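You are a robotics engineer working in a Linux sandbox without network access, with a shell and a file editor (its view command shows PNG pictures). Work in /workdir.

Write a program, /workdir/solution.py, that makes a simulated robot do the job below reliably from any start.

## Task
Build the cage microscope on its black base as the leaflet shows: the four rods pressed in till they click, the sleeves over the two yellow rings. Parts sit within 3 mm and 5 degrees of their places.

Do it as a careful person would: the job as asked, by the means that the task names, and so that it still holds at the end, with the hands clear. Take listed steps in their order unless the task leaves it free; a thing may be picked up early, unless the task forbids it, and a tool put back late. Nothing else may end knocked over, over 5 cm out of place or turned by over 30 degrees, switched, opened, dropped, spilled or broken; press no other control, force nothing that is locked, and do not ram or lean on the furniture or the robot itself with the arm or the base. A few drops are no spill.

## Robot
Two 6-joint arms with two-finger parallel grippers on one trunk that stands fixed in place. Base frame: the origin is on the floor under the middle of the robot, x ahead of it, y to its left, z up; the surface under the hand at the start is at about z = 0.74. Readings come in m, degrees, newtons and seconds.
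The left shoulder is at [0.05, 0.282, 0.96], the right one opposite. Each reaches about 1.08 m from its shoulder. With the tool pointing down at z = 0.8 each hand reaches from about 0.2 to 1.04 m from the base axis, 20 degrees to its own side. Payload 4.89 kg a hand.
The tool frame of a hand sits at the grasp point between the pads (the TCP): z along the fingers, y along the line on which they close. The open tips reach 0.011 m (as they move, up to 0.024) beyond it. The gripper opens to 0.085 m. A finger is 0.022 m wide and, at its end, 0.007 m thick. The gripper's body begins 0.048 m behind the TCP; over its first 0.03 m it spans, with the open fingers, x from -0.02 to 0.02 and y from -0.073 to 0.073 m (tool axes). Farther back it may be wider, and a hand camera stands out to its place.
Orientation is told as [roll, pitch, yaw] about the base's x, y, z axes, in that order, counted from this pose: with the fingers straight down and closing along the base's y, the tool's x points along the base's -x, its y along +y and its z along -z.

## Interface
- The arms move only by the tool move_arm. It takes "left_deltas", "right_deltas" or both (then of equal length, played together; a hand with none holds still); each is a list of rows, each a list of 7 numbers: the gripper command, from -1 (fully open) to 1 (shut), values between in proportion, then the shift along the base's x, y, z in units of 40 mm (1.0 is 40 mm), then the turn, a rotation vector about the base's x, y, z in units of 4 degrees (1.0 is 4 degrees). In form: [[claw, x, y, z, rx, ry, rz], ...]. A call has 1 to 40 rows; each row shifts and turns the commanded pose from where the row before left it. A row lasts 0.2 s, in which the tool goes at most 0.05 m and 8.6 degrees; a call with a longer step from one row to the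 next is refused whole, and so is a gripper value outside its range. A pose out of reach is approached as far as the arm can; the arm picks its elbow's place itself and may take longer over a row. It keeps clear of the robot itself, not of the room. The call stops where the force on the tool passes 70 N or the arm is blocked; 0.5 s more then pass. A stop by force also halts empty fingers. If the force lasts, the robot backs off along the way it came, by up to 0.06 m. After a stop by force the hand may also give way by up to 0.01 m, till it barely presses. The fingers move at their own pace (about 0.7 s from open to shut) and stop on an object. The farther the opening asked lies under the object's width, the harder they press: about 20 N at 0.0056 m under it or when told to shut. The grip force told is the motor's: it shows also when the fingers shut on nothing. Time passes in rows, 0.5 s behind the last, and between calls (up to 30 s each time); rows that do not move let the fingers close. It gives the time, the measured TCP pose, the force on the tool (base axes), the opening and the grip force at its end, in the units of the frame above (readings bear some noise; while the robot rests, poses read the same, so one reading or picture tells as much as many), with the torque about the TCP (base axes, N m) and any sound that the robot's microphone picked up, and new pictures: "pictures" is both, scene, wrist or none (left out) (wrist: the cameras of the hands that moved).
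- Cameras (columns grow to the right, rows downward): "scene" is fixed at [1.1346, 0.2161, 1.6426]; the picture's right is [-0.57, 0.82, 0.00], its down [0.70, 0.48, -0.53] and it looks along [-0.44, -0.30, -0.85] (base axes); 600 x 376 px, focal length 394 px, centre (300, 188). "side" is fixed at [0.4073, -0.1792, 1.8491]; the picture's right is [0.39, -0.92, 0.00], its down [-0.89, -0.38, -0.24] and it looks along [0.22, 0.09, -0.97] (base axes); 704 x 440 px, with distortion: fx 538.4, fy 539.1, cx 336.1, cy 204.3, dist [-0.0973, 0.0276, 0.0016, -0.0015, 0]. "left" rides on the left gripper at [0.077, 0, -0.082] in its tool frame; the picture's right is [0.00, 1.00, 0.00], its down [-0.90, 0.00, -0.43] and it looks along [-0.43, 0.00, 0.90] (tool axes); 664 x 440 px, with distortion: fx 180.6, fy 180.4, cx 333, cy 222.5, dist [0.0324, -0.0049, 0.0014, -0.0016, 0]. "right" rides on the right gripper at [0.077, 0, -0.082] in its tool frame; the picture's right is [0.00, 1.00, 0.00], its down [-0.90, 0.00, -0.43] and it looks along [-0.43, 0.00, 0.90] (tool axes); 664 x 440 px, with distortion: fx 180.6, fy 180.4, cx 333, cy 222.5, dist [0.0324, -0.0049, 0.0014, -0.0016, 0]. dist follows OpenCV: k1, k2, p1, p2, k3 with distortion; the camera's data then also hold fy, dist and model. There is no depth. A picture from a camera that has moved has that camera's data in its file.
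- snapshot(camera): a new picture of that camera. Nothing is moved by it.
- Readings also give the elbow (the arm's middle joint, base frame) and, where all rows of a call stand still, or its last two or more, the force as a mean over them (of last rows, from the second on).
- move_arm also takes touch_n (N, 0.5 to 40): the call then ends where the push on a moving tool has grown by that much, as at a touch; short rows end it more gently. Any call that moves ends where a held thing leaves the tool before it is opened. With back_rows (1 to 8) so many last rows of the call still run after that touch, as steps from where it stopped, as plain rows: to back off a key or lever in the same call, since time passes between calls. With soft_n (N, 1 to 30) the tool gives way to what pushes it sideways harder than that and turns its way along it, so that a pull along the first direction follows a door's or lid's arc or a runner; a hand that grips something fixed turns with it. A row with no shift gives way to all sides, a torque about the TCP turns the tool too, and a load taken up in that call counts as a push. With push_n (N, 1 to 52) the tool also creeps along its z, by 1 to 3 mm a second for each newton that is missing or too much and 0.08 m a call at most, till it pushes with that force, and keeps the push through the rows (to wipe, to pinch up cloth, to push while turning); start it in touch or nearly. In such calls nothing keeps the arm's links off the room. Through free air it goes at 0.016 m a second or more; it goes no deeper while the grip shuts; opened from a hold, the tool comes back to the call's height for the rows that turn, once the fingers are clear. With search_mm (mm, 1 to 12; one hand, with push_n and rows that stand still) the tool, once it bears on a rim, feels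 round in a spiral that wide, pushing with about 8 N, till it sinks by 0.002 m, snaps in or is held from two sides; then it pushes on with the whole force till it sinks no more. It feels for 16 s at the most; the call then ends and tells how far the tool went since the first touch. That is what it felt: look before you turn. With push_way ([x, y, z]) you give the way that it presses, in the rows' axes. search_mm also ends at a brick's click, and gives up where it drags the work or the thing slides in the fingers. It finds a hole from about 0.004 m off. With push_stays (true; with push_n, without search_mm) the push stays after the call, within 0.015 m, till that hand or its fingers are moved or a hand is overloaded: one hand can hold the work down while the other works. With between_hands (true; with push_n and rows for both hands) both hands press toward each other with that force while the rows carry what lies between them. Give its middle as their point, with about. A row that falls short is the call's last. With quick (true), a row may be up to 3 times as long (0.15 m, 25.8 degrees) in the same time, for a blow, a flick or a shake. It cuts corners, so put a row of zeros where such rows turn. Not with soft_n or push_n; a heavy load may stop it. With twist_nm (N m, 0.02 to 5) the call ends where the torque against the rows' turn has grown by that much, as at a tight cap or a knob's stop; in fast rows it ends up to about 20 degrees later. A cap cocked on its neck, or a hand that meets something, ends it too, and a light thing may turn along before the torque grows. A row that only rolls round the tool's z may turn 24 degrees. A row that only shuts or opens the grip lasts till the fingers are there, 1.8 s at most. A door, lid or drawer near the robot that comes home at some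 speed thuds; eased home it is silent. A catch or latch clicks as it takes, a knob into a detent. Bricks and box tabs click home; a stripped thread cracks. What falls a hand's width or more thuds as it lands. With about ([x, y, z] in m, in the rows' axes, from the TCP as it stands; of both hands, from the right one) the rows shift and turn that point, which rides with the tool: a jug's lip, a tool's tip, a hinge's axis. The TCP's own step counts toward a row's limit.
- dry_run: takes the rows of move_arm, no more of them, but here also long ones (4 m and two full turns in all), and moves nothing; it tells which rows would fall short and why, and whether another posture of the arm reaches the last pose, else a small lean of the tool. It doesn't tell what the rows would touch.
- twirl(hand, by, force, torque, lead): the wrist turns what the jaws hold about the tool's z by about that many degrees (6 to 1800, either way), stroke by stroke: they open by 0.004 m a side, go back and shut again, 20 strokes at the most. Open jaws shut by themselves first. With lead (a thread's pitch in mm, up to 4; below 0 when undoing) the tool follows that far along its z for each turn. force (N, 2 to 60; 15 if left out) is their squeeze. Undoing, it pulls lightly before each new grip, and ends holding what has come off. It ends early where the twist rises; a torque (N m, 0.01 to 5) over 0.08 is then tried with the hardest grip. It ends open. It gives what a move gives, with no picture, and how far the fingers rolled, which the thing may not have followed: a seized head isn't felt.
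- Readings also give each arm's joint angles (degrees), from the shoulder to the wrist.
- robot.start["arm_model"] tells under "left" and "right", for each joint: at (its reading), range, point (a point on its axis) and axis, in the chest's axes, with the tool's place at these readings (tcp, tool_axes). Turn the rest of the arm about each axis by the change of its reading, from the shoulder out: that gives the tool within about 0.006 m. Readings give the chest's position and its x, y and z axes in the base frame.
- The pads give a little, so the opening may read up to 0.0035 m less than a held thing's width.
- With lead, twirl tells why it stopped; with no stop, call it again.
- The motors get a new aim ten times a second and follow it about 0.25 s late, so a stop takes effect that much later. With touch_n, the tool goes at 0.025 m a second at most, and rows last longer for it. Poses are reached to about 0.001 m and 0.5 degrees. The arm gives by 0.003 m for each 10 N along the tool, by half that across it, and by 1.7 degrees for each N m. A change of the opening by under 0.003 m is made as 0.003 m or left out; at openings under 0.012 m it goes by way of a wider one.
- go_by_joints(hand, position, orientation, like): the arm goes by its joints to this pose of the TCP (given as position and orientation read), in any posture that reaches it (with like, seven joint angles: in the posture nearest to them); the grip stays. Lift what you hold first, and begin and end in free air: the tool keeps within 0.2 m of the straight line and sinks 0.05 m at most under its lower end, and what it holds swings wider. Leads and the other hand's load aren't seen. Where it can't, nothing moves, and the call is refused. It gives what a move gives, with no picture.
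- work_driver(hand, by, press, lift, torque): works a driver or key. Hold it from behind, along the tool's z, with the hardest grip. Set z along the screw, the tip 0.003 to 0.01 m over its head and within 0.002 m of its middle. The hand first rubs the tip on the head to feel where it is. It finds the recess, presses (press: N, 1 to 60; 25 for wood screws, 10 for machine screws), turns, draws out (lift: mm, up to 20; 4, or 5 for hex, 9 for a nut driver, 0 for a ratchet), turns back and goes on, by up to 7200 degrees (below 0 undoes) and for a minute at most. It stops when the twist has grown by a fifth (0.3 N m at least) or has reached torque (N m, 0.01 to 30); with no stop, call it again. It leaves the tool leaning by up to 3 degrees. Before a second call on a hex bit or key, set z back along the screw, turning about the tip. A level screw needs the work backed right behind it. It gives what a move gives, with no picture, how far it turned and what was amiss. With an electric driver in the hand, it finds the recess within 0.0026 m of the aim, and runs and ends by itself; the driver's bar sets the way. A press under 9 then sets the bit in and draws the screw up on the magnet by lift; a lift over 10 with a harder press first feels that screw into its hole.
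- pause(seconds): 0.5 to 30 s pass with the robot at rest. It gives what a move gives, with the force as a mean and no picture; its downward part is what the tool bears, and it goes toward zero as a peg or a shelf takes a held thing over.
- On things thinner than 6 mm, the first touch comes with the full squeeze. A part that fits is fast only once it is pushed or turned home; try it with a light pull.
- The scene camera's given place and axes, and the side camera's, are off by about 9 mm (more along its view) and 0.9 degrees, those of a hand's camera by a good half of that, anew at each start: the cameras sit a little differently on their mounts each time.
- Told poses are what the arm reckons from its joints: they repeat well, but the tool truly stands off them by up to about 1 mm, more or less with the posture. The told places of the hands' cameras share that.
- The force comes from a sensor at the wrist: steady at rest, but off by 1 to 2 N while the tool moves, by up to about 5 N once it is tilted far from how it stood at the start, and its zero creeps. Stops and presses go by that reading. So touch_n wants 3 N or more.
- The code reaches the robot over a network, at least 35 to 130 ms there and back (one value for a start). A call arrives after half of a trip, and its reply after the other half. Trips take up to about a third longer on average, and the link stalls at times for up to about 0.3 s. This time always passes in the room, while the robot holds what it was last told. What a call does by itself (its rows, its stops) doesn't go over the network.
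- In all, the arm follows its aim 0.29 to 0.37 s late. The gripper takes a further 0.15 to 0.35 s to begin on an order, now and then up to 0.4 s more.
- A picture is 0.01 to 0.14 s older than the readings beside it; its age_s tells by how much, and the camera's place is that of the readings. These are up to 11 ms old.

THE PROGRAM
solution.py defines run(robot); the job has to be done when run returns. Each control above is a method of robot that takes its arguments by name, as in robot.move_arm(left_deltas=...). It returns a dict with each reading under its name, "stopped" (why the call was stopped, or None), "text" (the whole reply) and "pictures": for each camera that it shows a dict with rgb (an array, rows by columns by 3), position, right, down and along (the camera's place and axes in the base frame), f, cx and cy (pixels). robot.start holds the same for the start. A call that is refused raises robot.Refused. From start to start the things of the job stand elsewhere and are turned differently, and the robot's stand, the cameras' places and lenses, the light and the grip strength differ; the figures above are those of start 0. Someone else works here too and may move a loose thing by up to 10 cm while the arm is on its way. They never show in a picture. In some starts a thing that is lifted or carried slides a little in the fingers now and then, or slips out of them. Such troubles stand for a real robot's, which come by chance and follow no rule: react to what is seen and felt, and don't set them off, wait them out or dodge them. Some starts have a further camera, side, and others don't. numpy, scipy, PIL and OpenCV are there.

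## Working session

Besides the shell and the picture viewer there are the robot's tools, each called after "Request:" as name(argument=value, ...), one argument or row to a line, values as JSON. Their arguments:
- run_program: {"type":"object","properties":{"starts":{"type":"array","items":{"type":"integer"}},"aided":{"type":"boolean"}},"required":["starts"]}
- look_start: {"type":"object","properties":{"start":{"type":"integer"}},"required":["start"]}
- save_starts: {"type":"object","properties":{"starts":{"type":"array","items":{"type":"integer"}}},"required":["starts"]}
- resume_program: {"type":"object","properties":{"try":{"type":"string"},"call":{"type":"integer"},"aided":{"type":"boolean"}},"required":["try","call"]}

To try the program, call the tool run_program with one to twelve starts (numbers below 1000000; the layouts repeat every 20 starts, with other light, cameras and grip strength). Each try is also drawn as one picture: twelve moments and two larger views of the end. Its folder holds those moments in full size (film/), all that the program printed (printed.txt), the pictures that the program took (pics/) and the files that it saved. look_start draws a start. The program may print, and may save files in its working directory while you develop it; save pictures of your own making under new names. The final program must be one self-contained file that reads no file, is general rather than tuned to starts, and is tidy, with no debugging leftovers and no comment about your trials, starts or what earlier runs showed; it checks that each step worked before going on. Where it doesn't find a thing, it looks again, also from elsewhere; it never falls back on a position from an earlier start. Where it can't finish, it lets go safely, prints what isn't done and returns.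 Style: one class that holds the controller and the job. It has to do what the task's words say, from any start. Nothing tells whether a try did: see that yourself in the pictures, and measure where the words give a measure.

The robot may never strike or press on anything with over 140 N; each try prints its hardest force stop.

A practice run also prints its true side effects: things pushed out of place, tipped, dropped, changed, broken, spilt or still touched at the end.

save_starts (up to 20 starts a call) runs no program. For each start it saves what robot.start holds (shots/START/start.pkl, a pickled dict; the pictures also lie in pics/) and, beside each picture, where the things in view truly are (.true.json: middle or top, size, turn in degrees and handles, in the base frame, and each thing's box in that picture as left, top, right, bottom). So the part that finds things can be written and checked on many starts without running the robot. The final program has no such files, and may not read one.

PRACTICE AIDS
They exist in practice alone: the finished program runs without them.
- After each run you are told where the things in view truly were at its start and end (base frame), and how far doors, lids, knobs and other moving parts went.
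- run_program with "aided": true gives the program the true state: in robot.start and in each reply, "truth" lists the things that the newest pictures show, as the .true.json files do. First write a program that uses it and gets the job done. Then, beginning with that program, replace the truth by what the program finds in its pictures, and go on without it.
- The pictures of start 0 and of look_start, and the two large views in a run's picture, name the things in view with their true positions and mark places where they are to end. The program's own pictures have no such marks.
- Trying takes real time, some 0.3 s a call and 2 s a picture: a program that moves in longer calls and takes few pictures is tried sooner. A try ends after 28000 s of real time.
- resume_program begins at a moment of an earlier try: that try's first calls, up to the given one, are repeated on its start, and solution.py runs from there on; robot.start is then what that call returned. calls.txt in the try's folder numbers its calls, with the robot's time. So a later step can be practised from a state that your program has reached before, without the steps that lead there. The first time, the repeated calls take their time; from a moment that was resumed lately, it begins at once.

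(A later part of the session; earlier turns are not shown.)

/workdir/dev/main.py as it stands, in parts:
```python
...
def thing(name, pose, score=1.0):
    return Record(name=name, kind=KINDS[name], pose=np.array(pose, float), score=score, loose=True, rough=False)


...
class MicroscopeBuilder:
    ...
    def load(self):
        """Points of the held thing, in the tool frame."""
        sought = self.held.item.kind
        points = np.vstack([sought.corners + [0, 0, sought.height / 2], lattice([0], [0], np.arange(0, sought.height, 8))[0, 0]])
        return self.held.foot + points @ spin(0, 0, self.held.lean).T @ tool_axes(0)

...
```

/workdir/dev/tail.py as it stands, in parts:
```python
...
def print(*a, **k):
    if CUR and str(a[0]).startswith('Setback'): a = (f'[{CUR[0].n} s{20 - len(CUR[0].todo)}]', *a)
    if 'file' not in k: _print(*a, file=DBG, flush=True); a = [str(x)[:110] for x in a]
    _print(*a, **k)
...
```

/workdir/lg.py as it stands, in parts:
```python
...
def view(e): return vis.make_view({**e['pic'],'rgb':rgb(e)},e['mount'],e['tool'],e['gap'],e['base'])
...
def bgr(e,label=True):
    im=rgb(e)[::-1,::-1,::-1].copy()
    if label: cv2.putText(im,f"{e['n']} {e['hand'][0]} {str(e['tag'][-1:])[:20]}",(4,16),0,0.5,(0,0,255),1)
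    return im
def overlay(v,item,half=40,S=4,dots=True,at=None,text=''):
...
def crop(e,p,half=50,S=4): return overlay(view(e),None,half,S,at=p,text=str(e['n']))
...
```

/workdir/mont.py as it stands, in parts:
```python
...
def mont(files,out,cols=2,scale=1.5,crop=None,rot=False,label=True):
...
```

```bash
cd /workdir && export OMP_NUM_THREADS=1 OPENBLAS_NUM_THREADS=1; sed -n '/DROP rod/,$p' runs/025_start101/dbg.txt | cut -c1-220; echo; sed -n '/DROP rod/,$p' runs/025_start104/dbg.txt | cut -c1-220; echo;  sed -n '/DROP rod/,$p' runs/025_start103/dbg.txt | cut -c1-220 | head -30
```

```text
[117 s2] Setback: DROP rod at [-12.  95.  77.].
[134 t282 r] inspect rod [ 793.2 -172.8  760.4  -98.6    5.6   78.9] s0.68 e0 -> decoy
[140 t297 r] inspect rod [691.8 -88.3 744.1 -35.1  -5.9  92.2] s0.65 e0 -> rod [690.  -81.1 743.  -37.4   0.   90. ] s0.67 e26
[140 t297 r] stock {}
[140 t297 r] did recover [691.8 -88.3 817.   80.    0.    0. ] rod [690.  -81.1 743.  -37.4   0.   90. ] s0.67 e26
[147 s2] Setback: the fingers missed the rod.
[163 t352 r] inspect rod [ 782.4 -136.5  773.4  105.1   -3.7   61.1] s0.64 e0 -> decoy
[169 t367 r] inspect rod [691.7 -88.9 743.8 -36.5   2.2  91.6] s0.61 e0 -> rod [692.8 -81.8 743.  -38.5   0.   90. ] s0.67 e25
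[169 t367 r] stock {}
[169 t367 r] did recover [691.7 -88.9 817.   80.    0.    0. ] rod [692.8 -81.8 743.  -38.5   0.   90. ] s0.67 e25
[173 s2] Setback: the rod is not where it was.
[187 t408 l] inspect rod [691.7 -88.4 743.9 -36.6   2.2  88.4] s0.69 e0 -> rod [691.1 -81.9 743.  -38.3   0.   90. ] s0.71 e33
[187 t408 l] stock {}
[187 t408 l] did recover [691.7 -88.4 817.   80.    0.    0. ] rod [691.1 -81.9 743.  -38.3   0.   90. ] s0.71 e33
[195 t424 l] picked  rod [695.  -84.9 743.  -41.    0.   90. ] [-41.   0.  20.] [58.8 -0.  48.8] 6.1
[200 t437 l] did set_down [510.2  10.4 832.3   0.    0.   20. ] rod [505.3  10.4 743.    0.    0.   90. ] s0.70 e0
[207 t449 l] picked  rod [504.3   9.1 743.    3.1   0.  -90. ] [  3.1   0.  -35. ] [-48.7  -0.   63.8] 6.1
[213 t467 l] sighted [-52.5  -0.   54.2] -63.3
[215 t471 l] at [ 686.2 -167.   865.4   90.    -0.    63.2] ['enter_rod', 'feel'] [-0.6 -1.3 -2.7] 6.1
[215 s2] Setback: stopped in row 3 (left hand): the arm was blocked (forearm on something outside); the commanded pose is now the measured one.
[221 t486 l] did set_down [753.1 -33.3 831.5  60.    0.  -26.7] rod [755.3 -29.6 743.   60.    0.  -90. ] s0.70 e0
[221 t486 l] did recover [753.1 -33.3 831.5  60.    0.  -26.7] rod [755.3 -29.6 743.   60.    0.  -90. ] s0.70 e0
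[228 t496 l] picked  rod [761.6 -27.3 743.   61.5   0.  -90. ] [ 61.5   0.  -35. ] [-49.    0.   63.4] 6.1
[231 s2] Setback: the rod does not reach down to its hole.
[238 t525 l] sighted [-49.8  -0.   51.5] -64.0
[280 s2] Setback: the rod does not go in.
[286 t657 l] did set_down [755.1 -29.9 831.3  60.    0.  -26. ] rod [755.3 -29.6 743.   60.    0.  -90. ] s0.70 e0
[286 t657 l] did recover [755.1 -29.9 831.3  60.    0.  -26. ] rod [755.3 -29.6 743.   60.    0.  -90. ] s0.70 e0
[293 t667 l] picked  rod [759.  -28.  743.   61.7   0.  -90. ] [ 61.7   0.  -35. ] [-49.   -0.   63.8] 6.1
[299 t682 l] sighted [-52.2  -0.   53.8] -63.4
[301 t687 l] at [ 687.3 -166.6  882.1   90.    -1.5   63.7] ['enter_rod', 'feel'] [-0.5 -1.9 -2.1] 6.1
[301 s2] Setback: stopped in row 4 (left hand): the arm was blocked (forearm on something outside); the commanded pose is now the measured one.
[307 t701 l] did set_down [753.4 -32.9 831.4  60.    0.  -26.6] rod [755.3 -29.6 743.   60.    0.  -90. ] s0.70 e0
[307 t701 l] did recover [753.4 -32.9 831.4  60.    0.  -26.6] rod [755.3 -29.6 743.   60.    0.  -90. ] s0.70 e0
[314 t712 l] picked  rod [758.2 -29.2 743.   61.4   0.  -90. ] [ 61.4   0.  -35. ] [-48.8  -0.   63.5] 6.1
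[320 t727 l] sighted [-52.5  -0.   54.4] -63.0
[322 t731 l] at [ 683.8 -167.   863.5   90.    -0.1   62.9] ['enter_rod', 'feel'] [-0.8 -1.2 -1.9] 6.1
[322 s2] Setback: stopped in row 3 (left hand): the arm was blocked (forearm on something outside); the commanded pose is now the measured one.
Stopped: the rod could not be fitted. Not done: rod, rod, rod, rod, short sleeve, short sleeve, green plate, cell, short sleeve, short sleeve, red plate, objective, long sleeve, long sleeve, blue plate, draw tube, eyepie
[328 t746 l] did set_down [753.  -33.5 831.3  60.    0.  -27. ] rod [755.3 -29.6 743.   60.    0.  -90. ] s0.70 e0
cpu 43

[135 s4] Setback: DROP rod at [ -9. 156.  77.].
[150 t309 l] inspect rod [736.6 101.4 743.  106.7   5.   90.4] s0.75 e0 -> rod [735.6 104.9 743.  106.8   0.   90. ] s0.75 e33
[150 t309 l] stock {}
[150 t309 l] did recover [736.6 101.4 817.   80.    0.    0. ] rod [735.6 104.9 743.  106.8   0.   90. ] s0.75 e33
[157 t325 l] picked  rod [729.6 110.8 743.  -73.2   0.  -90. ] [-73.2   0.  -35. ] [-48.9  -0.   64.3] 6.0
[158 t330 l] at [701.8  57.  861.7   9.2   0.1   3.7] ['enter_rod', 'travel'] [-0.3  0.6  0.4] 0.0
[158 t330 l] heard: thud
[158 s4] Setback: stopped in row 18 (left hand): the held thing left the tool; the commanded pose is now the measured one.
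[173 t356 l] inspect rod [654.8  69.9 745.2 178.7   6.3  90.4] s0.81 e0 -> rod [657.8  69.3 743.  177.5   0.   90. ] s0.78 e38
[173 t356 l] stock {}
[173 t356 l] did recover [654.8  69.9 817.   80.    0.    0. ] rod [657.8  69.3 743.  177.5   0.   90. ] s0.78 e38
[178 s4] Setback: something is in the way to the rod.
[192 t391 l] inspect rod [499.2 -66.9 772.9 -86.4  -0.4  74.5] s0.69 e0 -> decoy
[198 t406 l] inspect rod [497.3  44.9 749.4 -91.2   3.8  82.3] s0.59 e0 -> decoy
[206 t426 r] inspect rod [783.6 -80.1 791.  -49.    4.6 103.1] s0.49 e0 -> decoy
[206 t426 r] stock {'rod': 1}
[230 t486 r] inspect rod [657.   66.7 745.7  -6.2   7.5  94.5] s0.66 e0 -> rod [654.4  70.  743.   -2.5   0.   90. ] s0.76 e51
[230 t486 r] stock {}
[230 t486 r] did recover [657.   66.7 817.   80.    0.    0. ] rod [654.4  70.  743.   -2.5   0.   90. ] s0.76 e51
[238 t506 l] picked  rod [654.2  69.5 743.   -2.    0.   90. ] [-2.  0.  0.] [67.6  0.  22.1] 6.0
[243 t518 l] did set_down [636.1 179.6 829.1 -30.    0.    0. ] rod [635.6 179.9 743.  -30.    0.   90. ] s0.70 e0
[250 t530 l] picked  rod [640.8 178.3 743.  -30.    0.  -90. ] [-30.   0. -35.] [-48.4   0.   62.7] 6.0
[251 t532 l] at [637.7 157.4 829.1 -12.   -0.1 -24.3] ['enter_rod', 'travel'] [ 0.3 -0.4  1.3] 0.0
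[251 s4] Setback: stopped in row 6 (left hand): the held thing left the tool; the commanded pose is now the measured one.
[266 t557 l] inspect rod [634.8 173.9 745.7 -27.9  -6.2  89.6] s0.76 e0 -> rod [639.6 174.4 743.  -24.8   0.   90. ] s0.67 e23
[266 t557 l] stock {}
[266 t557 l] did recover [634.8 173.9 817.   80.    0.    0. ] rod [639.6 174.4 743.  -24.8   0.   90. ] s0.67 e23
[273 t572 l] picked  rod [637.6 178.  743.  -28.3   0.  -90. ] [-28.3   0.  -35. ] [-48.7  -0.   63.2] 6.0
[279 t588 l] sighted [-43.3  -0.   72.9] -46.2
[313 t671 l]   in after 30 [-0.8 -0.9] [-43.3  -0.   72.9]
[314 t673 l]   down True 11.4 [ 1.4 -1.6  2.6]
[315 t674 l] heard: thud
[321 s4] Setback: the fingers missed the rod.
[337 t722 r] inspect rod [ 706.5 -109.9  743.5  156.1    4.1   91. ] s0.77 e0 -> rod [ 705.1 -114.9  743.   155.2    0.    90. ] s0.80 e20
[337 t722 r] stock {}
[337 t722 r] did recover [ 706.5 -109.9  817.    80.     0.     0. ] rod [ 705.1 -114.9  743.   155.2    0.    90. ] s0.80 e20
[340 s4] Setback: the rod is not where it was.
[354 t758 r] inspect rod [ 712.  -116.7  751.6  -25.6    6.7   92.5] s0.80 e0 -> rod [ 693.3 -109.2  744.6  -25.7    8.4   91.5] s0.79 e20
[354 t758 r] stock {}
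[354 t758 r] did recover [ 712.  -116.7  817.    80.     0.     0. ] rod [ 693.3 -109.2  744.6  -25.7    8.4   91.5] s0.79 e20
[357 s4] Setback: the rod is not where it was.
[371 t794 r] inspect rod [ 683.6 -104.4  745.3  -24.4   -2.    88.8] s0.79 e0 -> rod [ 705.5 -114.9  743.   -23.8    0.    90. ] s0.78 e18
[371 t794 r] stock {}
[371 t794 r] did recover [ 683.6 -104.4  817.    80.     0.     0. ] rod [ 705.5 -114.9  743.   -23.8    0.    90. ] s0.78 e18
[374 s4] Setback: the rod is not where it was.
Stopped: the rod could not be fitted. Not done: rod, rod, short sleeve, short sleeve, green plate, cell, short sleeve, short sleeve, red plate, objective, long sleeve, long sleeve, blue plate, draw tube, eyepiece, cover
cpu 65

[191 s5] Setback: DROP rod at [-10.  92.  65.].
[206 t440 l] inspect rod [ 601.7  -26.4  755.9 -106.2    2.2   77.4] s0.85 e0 -> rod [ 602.6  -23.1  755.9 -105.6    3.4   79. ] s0.76 e63
[206 t440 l] stock {}
[206 t440 l] did recover [601.7 -26.4 817.   80.    0.    0. ] rod [ 602.6  -23.1  755.9 -105.6    3.4   79. ] s0.76 e63
[213 t452 l] picked  rod [600.9 -25.7 755.9  73.    0.  -79. ] [73.  0. 20.] [-66.3  -0.    6.1] 5.6
[218 t465 l] did set_down [467.5  90.6 829.7   0.    0.    9. ] rod [465.   90.6 743.    0.    0.  -90. ] s0.70 e0
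[225 t478 l] picked  rod [468.8  90.2 743.    0.3   0.  -90. ] [  0.3   0.  -35. ] [-49.2   0.   63.8] 6.0
[231 t497 l] sighted [-50.8  -0.   59.3] -58.8
[273 s5] Setback: the rod does not go in.
[279 t639 l] did set_down [457.8  80.6 831.1   0.    0.  -31.2] rod [465.   80.6 743.    0.    0.  -90. ] s0.70 e0
[279 t639 l] did recover [457.8  80.6 831.1   0.    0.  -31.2] rod [465.   80.6 743.    0.    0.  -90. ] s0.70 e0
[286 t650 l] picked  rod [464.9  79.8 743.    1.7   0.  -90. ] [  1.7   0.  -35. ] [-50.2   0.   64.5] 6.0
[292 t669 l] sighted [-51.2   0.   59.4] -58.9
[334 s5] Setback: the rod does not go in.
[340 t810 l] did set_down [457.5  80.6 831.1   0.    0.  -31.1] rod [465.   80.6 743.    0.    0.  -90. ] s0.70 e0
[340 t810 l] did recover [457.5  80.6 831.1   0.    0.  -31.1] rod [465.   80.6 743.    0.    0.  -90. ] s0.70 e0
[347 t822 l] picked  rod [462.1  79.8 743.    2.1   0.  -90. ] [  2.1   0.  -35. ] [-51.5   0.   65.8] 6.0
[353 t841 l] sighted [-52.8  -0.   61.1] -58.6
[395 s5] Setback: the rod does not go in.
[401 t982 l] did set_down [455.1  80.6 831.5   0.    0.  -31.4] rod [465.   80.6 743.    0.    0.  -90. ] s0.70 e0
[401 t982 l] did recover [455.1  80.6 831.5   0.    0.  -31.4] rod [465.   80.6 743.    0.    0.  -90. ] s0.70 e0
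[408 t993 l] picked  rod [464.7  79.  743.    1.6   0.  -90. ] [  1.6   0.  -35. ] [-50.6   0.   64.2] 6.0
[414 t1012 l] sighted [-51.4  -0.   59.1] -58.7
[456 s5] Setback: the rod does not go in.
[462 t1154 l] did set_down [457.4  80.6 830.8   0.    0.  -31.3] rod [465.   80.6 743.    0.    0.  -90. ] s0.70 e0
[462 t1154 l] did recover [457.4  80.6 830.8   0.    0.  -31.3] rod [465.   80.6 743.    0.    0.  -90. ] s0.70 e0
[469 t1165 l] picked  rod [465.1  79.6 743.   -0.2   0.  -90. ] [ -0.2   0.  -35. ] [-50.4   0.   64.5] 6.0
[475 t1184 l] sighted [-51.3  -0.   59.4] -58.7
[517 s5] Setback: the rod does not go in.
[523 t1325 l] did set_down [457.3  80.6 831.1   0.    0.  -31.3] rod [465.   80.6 743.    0.    0.  -90. ] s0.70 e0
```

```bash
cd /workdir && export OMP_NUM_THREADS=1 OPENBLAS_NUM_THREADS=1; cat > q2.py <<'E'
from lg import *
from main import *
ims=[]
for run,ns,pose in (('025_start101',(136,138,140,143),[690,-81.1,743,-37.4,0,90]),('025_start101',(183,185,187,190),[691.1,-81.9,743,-38.3,0,90]),('025_start104',(333,335,337,340),[705.1,-114.9,743,155.2,0,90]),('025_start104',(169,171,173,176),[657.8,69.3,743,177.5,0,90])):
    L=load(run)
    for n in ns:
        e=min(L,key=lambda e:abs(e['n']-n)); ims.append(overlay(view(e),thing('rod',pose),100,2,text=f"{e['n']} {e['tag'][-1]}"))
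mont(ims,'v/a.png',4,0.85)
E
python3 q2.py
```

```text
(no output)
```

View /workdir/v/a.png

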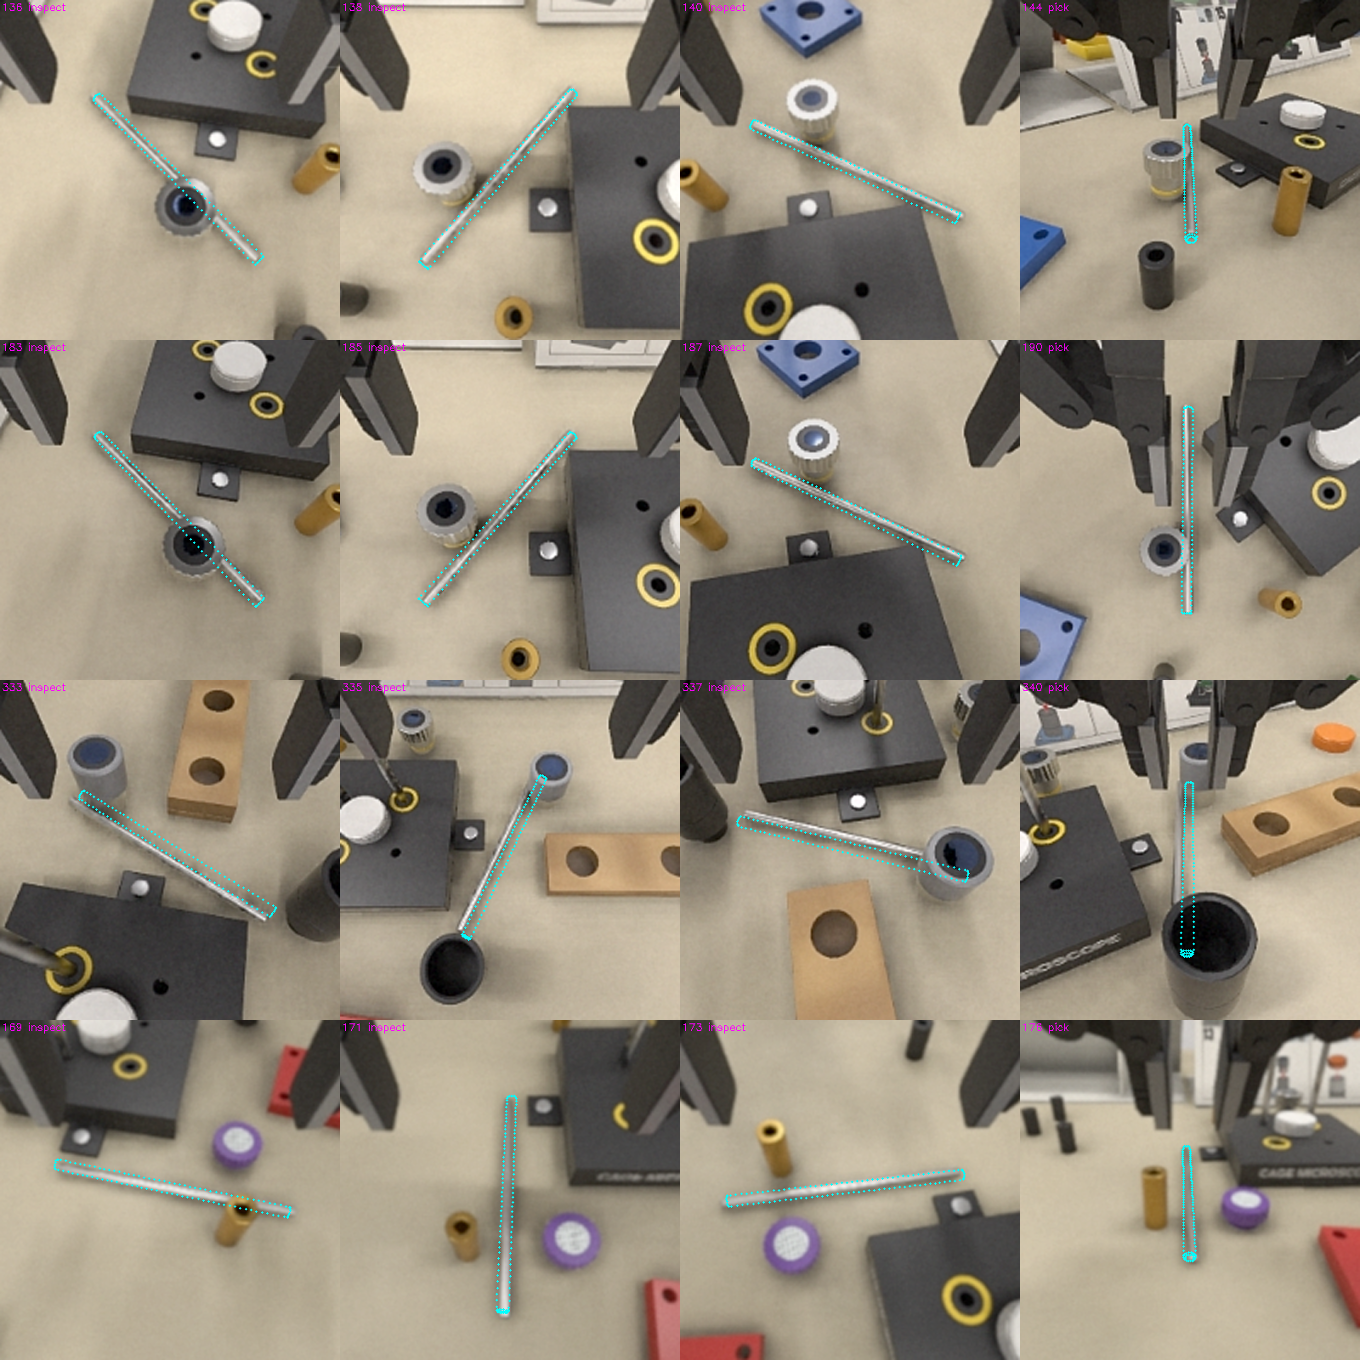

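```bash
cd /workdir && export OMP_NUM_THREADS=1 OPENBLAS_NUM_THREADS=1; awk -F'[][ ]' '$2>=60 && $2<=125' runs/025_start103/dbg.txt | cut -c1-200; echo; awk -F'[][ ]' '$2>=50 && $2<=730' runs/025_start102/dbg.txt | grep -v 'in after [0-5] \|down \|snap\|drew' | cut -c1-200; cat > q2.py <<'E'
from lg import *
from main import *
ims=[]
L=load('025_start103'); ims+=[bgr(e) for e in L if 72<=e['n']<=79][:2]
L=load('025_start102'); ims+=[bgr(e) for e in L if 495<=e['n']<=519][:4]
mont(ims,'v/a.png',2,1)
E
python3 q2.py
```

```text
[60 t141 r]   in after 0 [ 0.2 -0. ] [ 0.   0.  41.1]
[61 t145 r]   down True 2.2 [-0.1  0.4  0.8]
[71 t160 r] picked  diffuser [ 680.  -246.4  745.5    0.     0.     0. ] [0. 0. 0.] [ 0.5  0.  25.4] 30.0
[75 t167 r] NOT seated diffuser
[77 t169 r] NOT seated diffuser
[79 t172 r] NOT seated diffuser
[79 s1] Setback: the diffuser does not show in its seat.
[94 t198 r] inspect diffuser [ 636.5 -150.8  765.5    0.     0.     0. ] s0.93 e0 -> diffuser [ 637.5 -150.8  765.5    0.     0.     0. ] s0.90 e112
[94 t198 r] stock {}
[94 t198 r] did recover [ 636.5 -150.8  825.5   80.     0.     0. ] diffuser [ 637.5 -150.8  765.5    0.     0.     0. ] s0.90 e112
[101 t214 r] picked  diffuser [ 637.4 -150.5  765.5  -30.     0.     0. ] [-30.   0.   0.] [ 0.1 -0.  25.7] 30.4
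[105 t222 r]   in after 0 [-0.  -0.3] [ 0.1 -0.  25.7]
[106 t224 r]   down True 2.6 [-1.1  0.5  0.8]
[119 t250 l] drew rod [532.1 179.4 813.    0.    0.    0.8] [ 0.5  0.  93.1]

[55 t123 l] picked  lamp [ 715.1 -186.5  753.     0.     0.     0. ] [0. 0. 0.] [ 0.  -0.  41.3] 23.9
[56 s0] Setback: DROP lamp at [40. -6. 32.].
[71 t158 r] inspect lamp [ 727.1 -210.7  752.   346.2    0.    90. ] s0.93 e0 -> lamp [ 726.8 -210.4  751.6  346.9    5.8   86.3] s0.91 e38
[71 t158 r] stock {}
[71 t158 r] did recover [ 727.1 -210.7  817.    80.     0.     0. ] lamp [ 726.8 -210.4  751.6  346.9    5.8   86.3] s0.91 e38
[78 t173 r] picked  lamp [ 726.5 -210.2  751.6  -14.3    0.    86.3] [-14.3   0.    0. ] [21.8 -0.  17.7] 23.6
[90 t206 l] picked  lamp [696.6  58.8 752.   60.6   0.  -90. ] [ 60.6   0.  -35. ] [-15.9  -0.   31.1] 23.9
[102 t236 l] picked  lamp [705.6  38.6 753.    0.    0.    0. ] [0. 0. 0.] [-0.2 -0.  41.6] 23.9
[112 t261 l]   in after 6 [0.7 0.3] [-0.2 -0.  41.6]
[123 t279 l] picked  diffuser [ 441.3 -161.8  745.5    0.     0.     0. ] [0. 0. 0.] [-0.2  0.  25.7] 30.4
[209 s5] Setback: DROP rod at [-30.  30.  65.].
[226 t500 r] inspect rod [ 607.6 -218.3  757.9   90.4    5.9   75.8] s0.74 e0 -> rod [ 602.9 -223.2  763.    90.5    0.    90. ] s0.65 e45
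[226 t500 r] stock {}
[226 t500 r] did recover [ 607.6 -218.3  859.8   80.     0.     0. ] rod [ 602.9 -223.2  763.    90.5    0.    90. ] s0.65 e45
[232 s5] Setback: the fingers missed the rod.
[247 t543 r] inspect rod [ 608.3 -224.6  763.2   92.2   -2.8   67. ] s0.77 e0 -> rod [ 608.4 -227.6  764.4   91.6   -1.7   65.9] s0.76 e50
[247 t543 r] stock {}
[247 t543 r] did recover [ 608.3 -224.6  855.6   80.     0.     0. ] rod [ 608.4 -227.6  764.4   91.6   -1.7   65.9] s0.76 e50
[254 t561 r] picked  rod [ 608.3 -228.7  764.4  -88.9    0.   114.1] [-88.9   0.   20. ] [86.8  0.  10.3] 5.7
[263 s5] Setback: the rod is not where it was.
[277 t618 l] inspect rod [709.   39.9 746.6 -89.5   4.5  92. ] s0.81 e0 -> rod [710.   41.3 743.  -89.6   0.   90. ] s0.83 e66
[277 t618 l] stock {}
[277 t618 l] did recover [709.   39.9 817.   80.    0.    0. ] rod [710.   41.3 743.  -89.6   0.   90. ] s0.83 e66
[284 t635 l] picked  rod [709.5  41.5 743.  -89.4   0.  -90. ] [-89.4   0.  -35. ] [-49.3   0.   63.5] 6.1
[290 t654 l] sighted [-51.8   0.   59.6] -58.7
[319 t733 l]   in after 25 [-0.1  1.8] [-51.8   0.   59.6]
[340 t775 l] picked  short sleeve [540.9 -77.  752.5   0.    0.    0. ] [0. 0. 0.] [-0.2 -0.  34.4] 14.1
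[356 t808 l] picked  short sleeve [594.9  78.1 752.5   0.    0.    0. ] [0. 0. 0.] [ 0.3 -0.  34.2] 14.1
[357 s7] Setback: DROP short sleeve at [-20.  41. 151.].
[372 t843 l] inspect short sleeve [679.7  14.4 747.   55.1   0.   90. ] s0.75 e0 -> short sleeve [681.1  16.5 747.  231.8   0.   90. ] s0.76 e66
[372 t843 l] stock {}
[372 t843 l] did recover [679.7  14.4 817.   80.    0.    0. ] short sleeve [681.1  16.5 747.  231.8   0.   90. ] s0.76 e66
[379 t857 l] picked  short sleeve [681.3  17.1 747.   52.5   0.  -90. ] [ 52.5   0.  -35. ] [-8.3 -0.  29.9] 14.1
[391 t883 l] picked  short sleeve [705.   38.4 752.5   0.    0.    0. ] [0. 0. 0.] [ 0.1 -0.  33.9] 14.1
[408 t924 r] picked  green plate [ 488.3 -236.2  745.   -15.4    0.     0. ] [-15.4   0.    0. ] [ 0.7 -0.  22.5] 54.0
[424 t956 r] picked  cell [ 496.8 -389.4  747.5    0.     0.     0. ] [0. 0. 0.] [-0.2  0.  34.1] 27.0
[425 s9] Setback: DROP cell at [ -79. -146.   45.].
[440 t983 r] inspect cell [ 512.1 -366.3  747.5    0.     0.     0. ] s0.95 e0 -> cell [ 512.1 -366.1  747.5    0.     0.     0. ] s0.94 e63
[440 t983 r] stock {}
[440 t983 r] did recover [ 512.1 -366.3  817.    80.     0.     0. ] cell [ 512.1 -366.1  747.5    0.     0.     0. ] s0.94 e63
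[447 t998 r] picked  cell [ 512.  -366.3  747.5    0.     0.     0. ] [0. 0. 0.] [-0.   0.  34.8] 27.0
[462 t1028 l] picked  short sleeve [485.8 112.5 752.5   0.    0.    0. ] [0. 0. 0.] [-0.3  0.  34.6] 14.1
[478 t1064 l] picked  short sleeve [649.2 212.9 752.5   0.    0.    0. ] [0. 0. 0.] [-0.3 -0.  34.3] 13.7
[494 t1099 l] picked  red plate [604.2  -1.7 745.   37.9   0.    0. ] [37.9  0.   0. ] [-0.1 -0.  22.5] 54.0
[511 t1137 r] picked  objective [ 521.5 -304.4  756.5    0.     0.     0. ] [0. 0. 0.] [ 0.6  0.  45.8] 26.2
[515 t1144 r] NOT seated objective
[517 t1146 r] NOT seated objective
[519 t1149 r] NOT seated objective
[519 s13] Setback: the objective does not show in its seat.
[534 t1177 r] inspect objective [ 556.4 -329.6  756.5    0.     0.   180. ] s0.27 e0 -> objective [ 543.1 -343.   753.    70.9    0.    79. ] s0.26 e9
[534 t1177 r] stock {}
[534 t1177 r] did recover [ 556.4 -329.6  817.    80.     0.     0. ] objective [ 543.1 -343.   753.    70.9    0.    79. ] s0.26 e9
[540 s13] Setback: the fingers missed the objective.
[555 t1219 r] inspect objective [ 545.5 -332.9  756.5    0.     0.   180. ] s0.34 e0 -> objective [ 543.  -342.2  752.3   76.3   30.    77.2] s0.29 e8
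[555 t1219 r] stock {}
[555 t1219 r] did recover [ 545.5 -332.9  817.    80.     0.     0. ] objective [ 543.  -342.2  752.3   76.3   30.    77.2] s0.29 e8
[562 t1239 r] picked  objective [ 541.5 -341.5  752.3 -123.6   29.4  -77.3] [-123.6   29.4    0. ] [-24.9   0.   26.9] 27.0
[573 s13] Setback: the fingers missed the objective.
[588 t1288 r] inspect objective [ 487.3 -309.7  756.5    0.     0.   180. ] s0.37 e0 -> decoy
[594 t1306 r] inspect objective [ 636.3 -235.5  762.5    0.     0.   180. ] s0.28 e0 -> decoy
[600 t1328 r] inspect objective [ 568.  -152.8  773.    84.3    0.    79. ] s0.26 e0 -> decoy
[600 t1328 r] stock {'objective': 1}
[625 t1391 r] inspect objective [ 656.  -167.7  773.   263.3    0.    79. ] s0.40 e0 -> decoy
[631 t1408 r] inspect objective [ 654.1 -192.7  776.5    0.     0.   180. ] s0.38 e0 -> decoy
[637 t1428 r] inspect objective [632.  -99.5 776.5   0.    0.  180. ] s0.31 e0 -> decoy
[637 t1428 r] stock {'objective': 1}
[659 t1482 r] stock {'objective': 1}
[659 t1482 r] did recover [ 741.3 -200.2  930.     0.     0.     0. ] red plate [ 615.6 -170.4  825.     0.     0.     0. ] s1.00 e0
[683 t1550 r] inspect objective [ 655.7 -166.8  773.   258.1    0.    79. ] s0.38 e0 -> decoy
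[689 t1567 r] inspect objective [ 654.4 -192.1  776.5    0.     0.   180. ] s0.38 e0 -> decoy
[695 t1586 r] inspect objective [ 486.7 -320.6  753.    82.     0.    79. ] s0.34 e0 -> decoy
[695 t1586 r] stock {'objective': 1}
[723 t1655 r] inspect objective [ 486.5 -300.4  756.5    0.     0.     0. ] s0.32 e0 -> decoy
[723 t1655 r] stock {'objective': 1}
[723 s13] Setback: no objective is to be seen.
cpu 405
```

View /workdir/v/a.png

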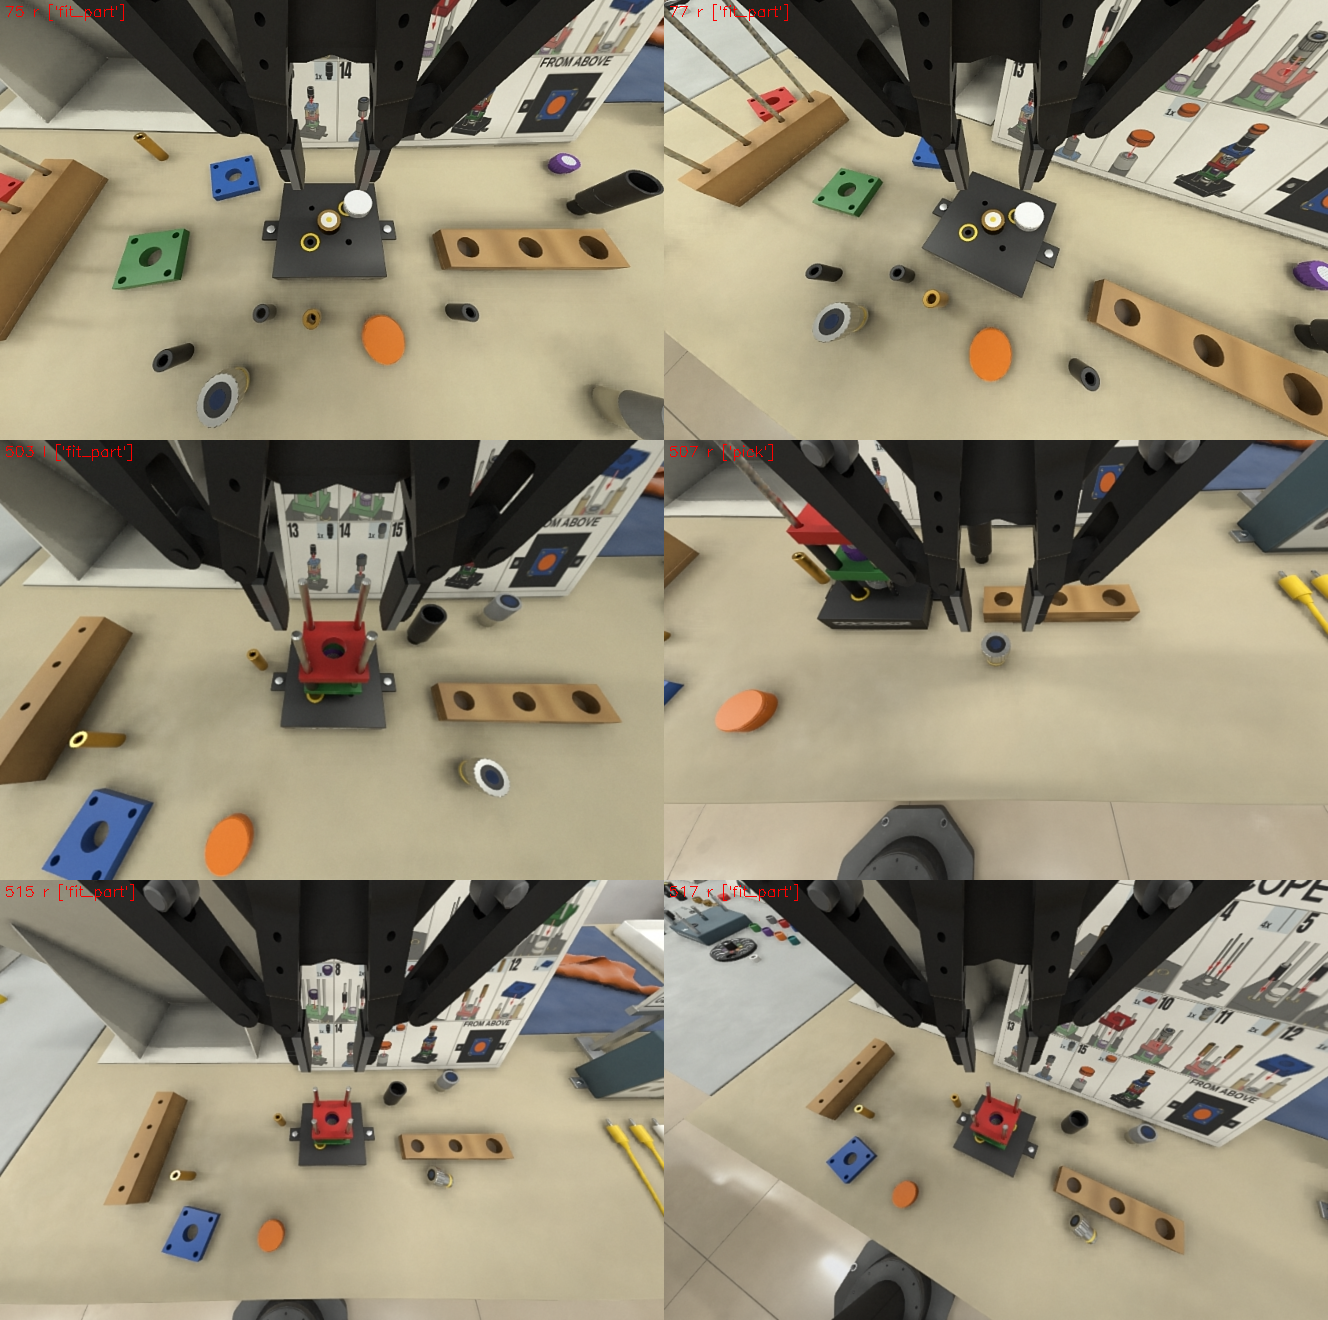

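```bash
cd /workdir && export OMP_NUM_THREADS=1 OPENBLAS_NUM_THREADS=1; cat > q2.py <<'E'
from lg import *
from main import *
ims=[]
for run,ns in (('025_start102',(530,532,534,558,570,584,586,588)),('024_start28',(248,250,252)),('025_start101',(136,138,144))):
    L=load(run)
    for n in ns:
        e=min(L,key=lambda e:abs(e['n']-n)); T=[t for t in e['truth'] if 'objective' in t['name']]
        if not T: continue
        t=T[0]; print(e['n'],{k:t[k] for k in t if k!='name'})
        ims.append(crop(e,np.array(t['centre'])*1e3,32,4))
mont(ims,'v/a.png',5,1)
E
python3 q2.py
```

```text
530 {'centre': [0.541, -0.341, 0.752], 'size': [0.027, 0.027, 0.033], 'yaw': 119.0, 'tilt': 79, 'foot_top_z': [0.733, 0.771]}
532 {'centre': [0.541, -0.341, 0.752], 'size': [0.027, 0.027, 0.033], 'yaw': 119.0, 'tilt': 79, 'foot_top_z': [0.733, 0.771]}
534 {'centre': [0.541, -0.341, 0.752], 'size': [0.027, 0.027, 0.033], 'yaw': 119.0, 'tilt': 79, 'foot_top_z': [0.733, 0.771]}
558 {'centre': [0.543, -0.342, 0.752], 'size': [0.027, 0.027, 0.033], 'yaw': 130.0, 'tilt': 79, 'foot_top_z': [0.732, 0.772]}
570 {'centre': [0.496, -0.318, 0.752], 'size': [0.027, 0.027, 0.033], 'yaw': -96.0, 'tilt': 79, 'foot_top_z': [0.731, 0.773]}
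584 {'centre': [0.497, -0.311, 0.752], 'size': [0.027, 0.027, 0.033], 'yaw': -97.0, 'tilt': 79, 'foot_top_z': [0.735, 0.77]}
586 {'centre': [0.497, -0.311, 0.752], 'size': [0.027, 0.027, 0.033], 'yaw': -97.0, 'tilt': 79, 'foot_top_z': [0.735, 0.77]}
588 {'centre': [0.497, -0.311, 0.752], 'size': [0.027, 0.027, 0.033], 'yaw': -97.0, 'tilt': 79, 'foot_top_z': [0.735, 0.77]}
248 {'centre': [0.555, -0.235, 0.752], 'size': [0.027, 0.027, 0.033], 'yaw': -46.0, 'tilt': 79, 'foot_top_z': [0.731, 0.774]}
250 {'centre': [0.555, -0.235, 0.752], 'size': [0.027, 0.027, 0.033], 'yaw': -46.0, 'tilt': 79, 'foot_top_z': [0.731, 0.774]}
252 {'centre': [0.555, -0.235, 0.752], 'size': [0.027, 0.027, 0.033], 'yaw': -46.0, 'tilt': 79, 'foot_top_z': [0.731, 0.774]}
136 {'centre': [0.676, -0.053, 0.756], 'size': [0.027, 0.027, 0.033], 'yaw': -145.0, 'tilt': 0, 'foot_top_z': [0.74, 0.773]}
138 {'centre': [0.676, -0.053, 0.756], 'size': [0.027, 0.027, 0.033], 'yaw': -145.0, 'tilt': 0, 'foot_top_z': [0.74, 0.773]}
144 {'centre': [0.676, -0.053, 0.756], 'size': [0.027, 0.027, 0.033], 'yaw': -145.0, 'tilt': 0, 'foot_top_z': [0.74, 0.773]}
```

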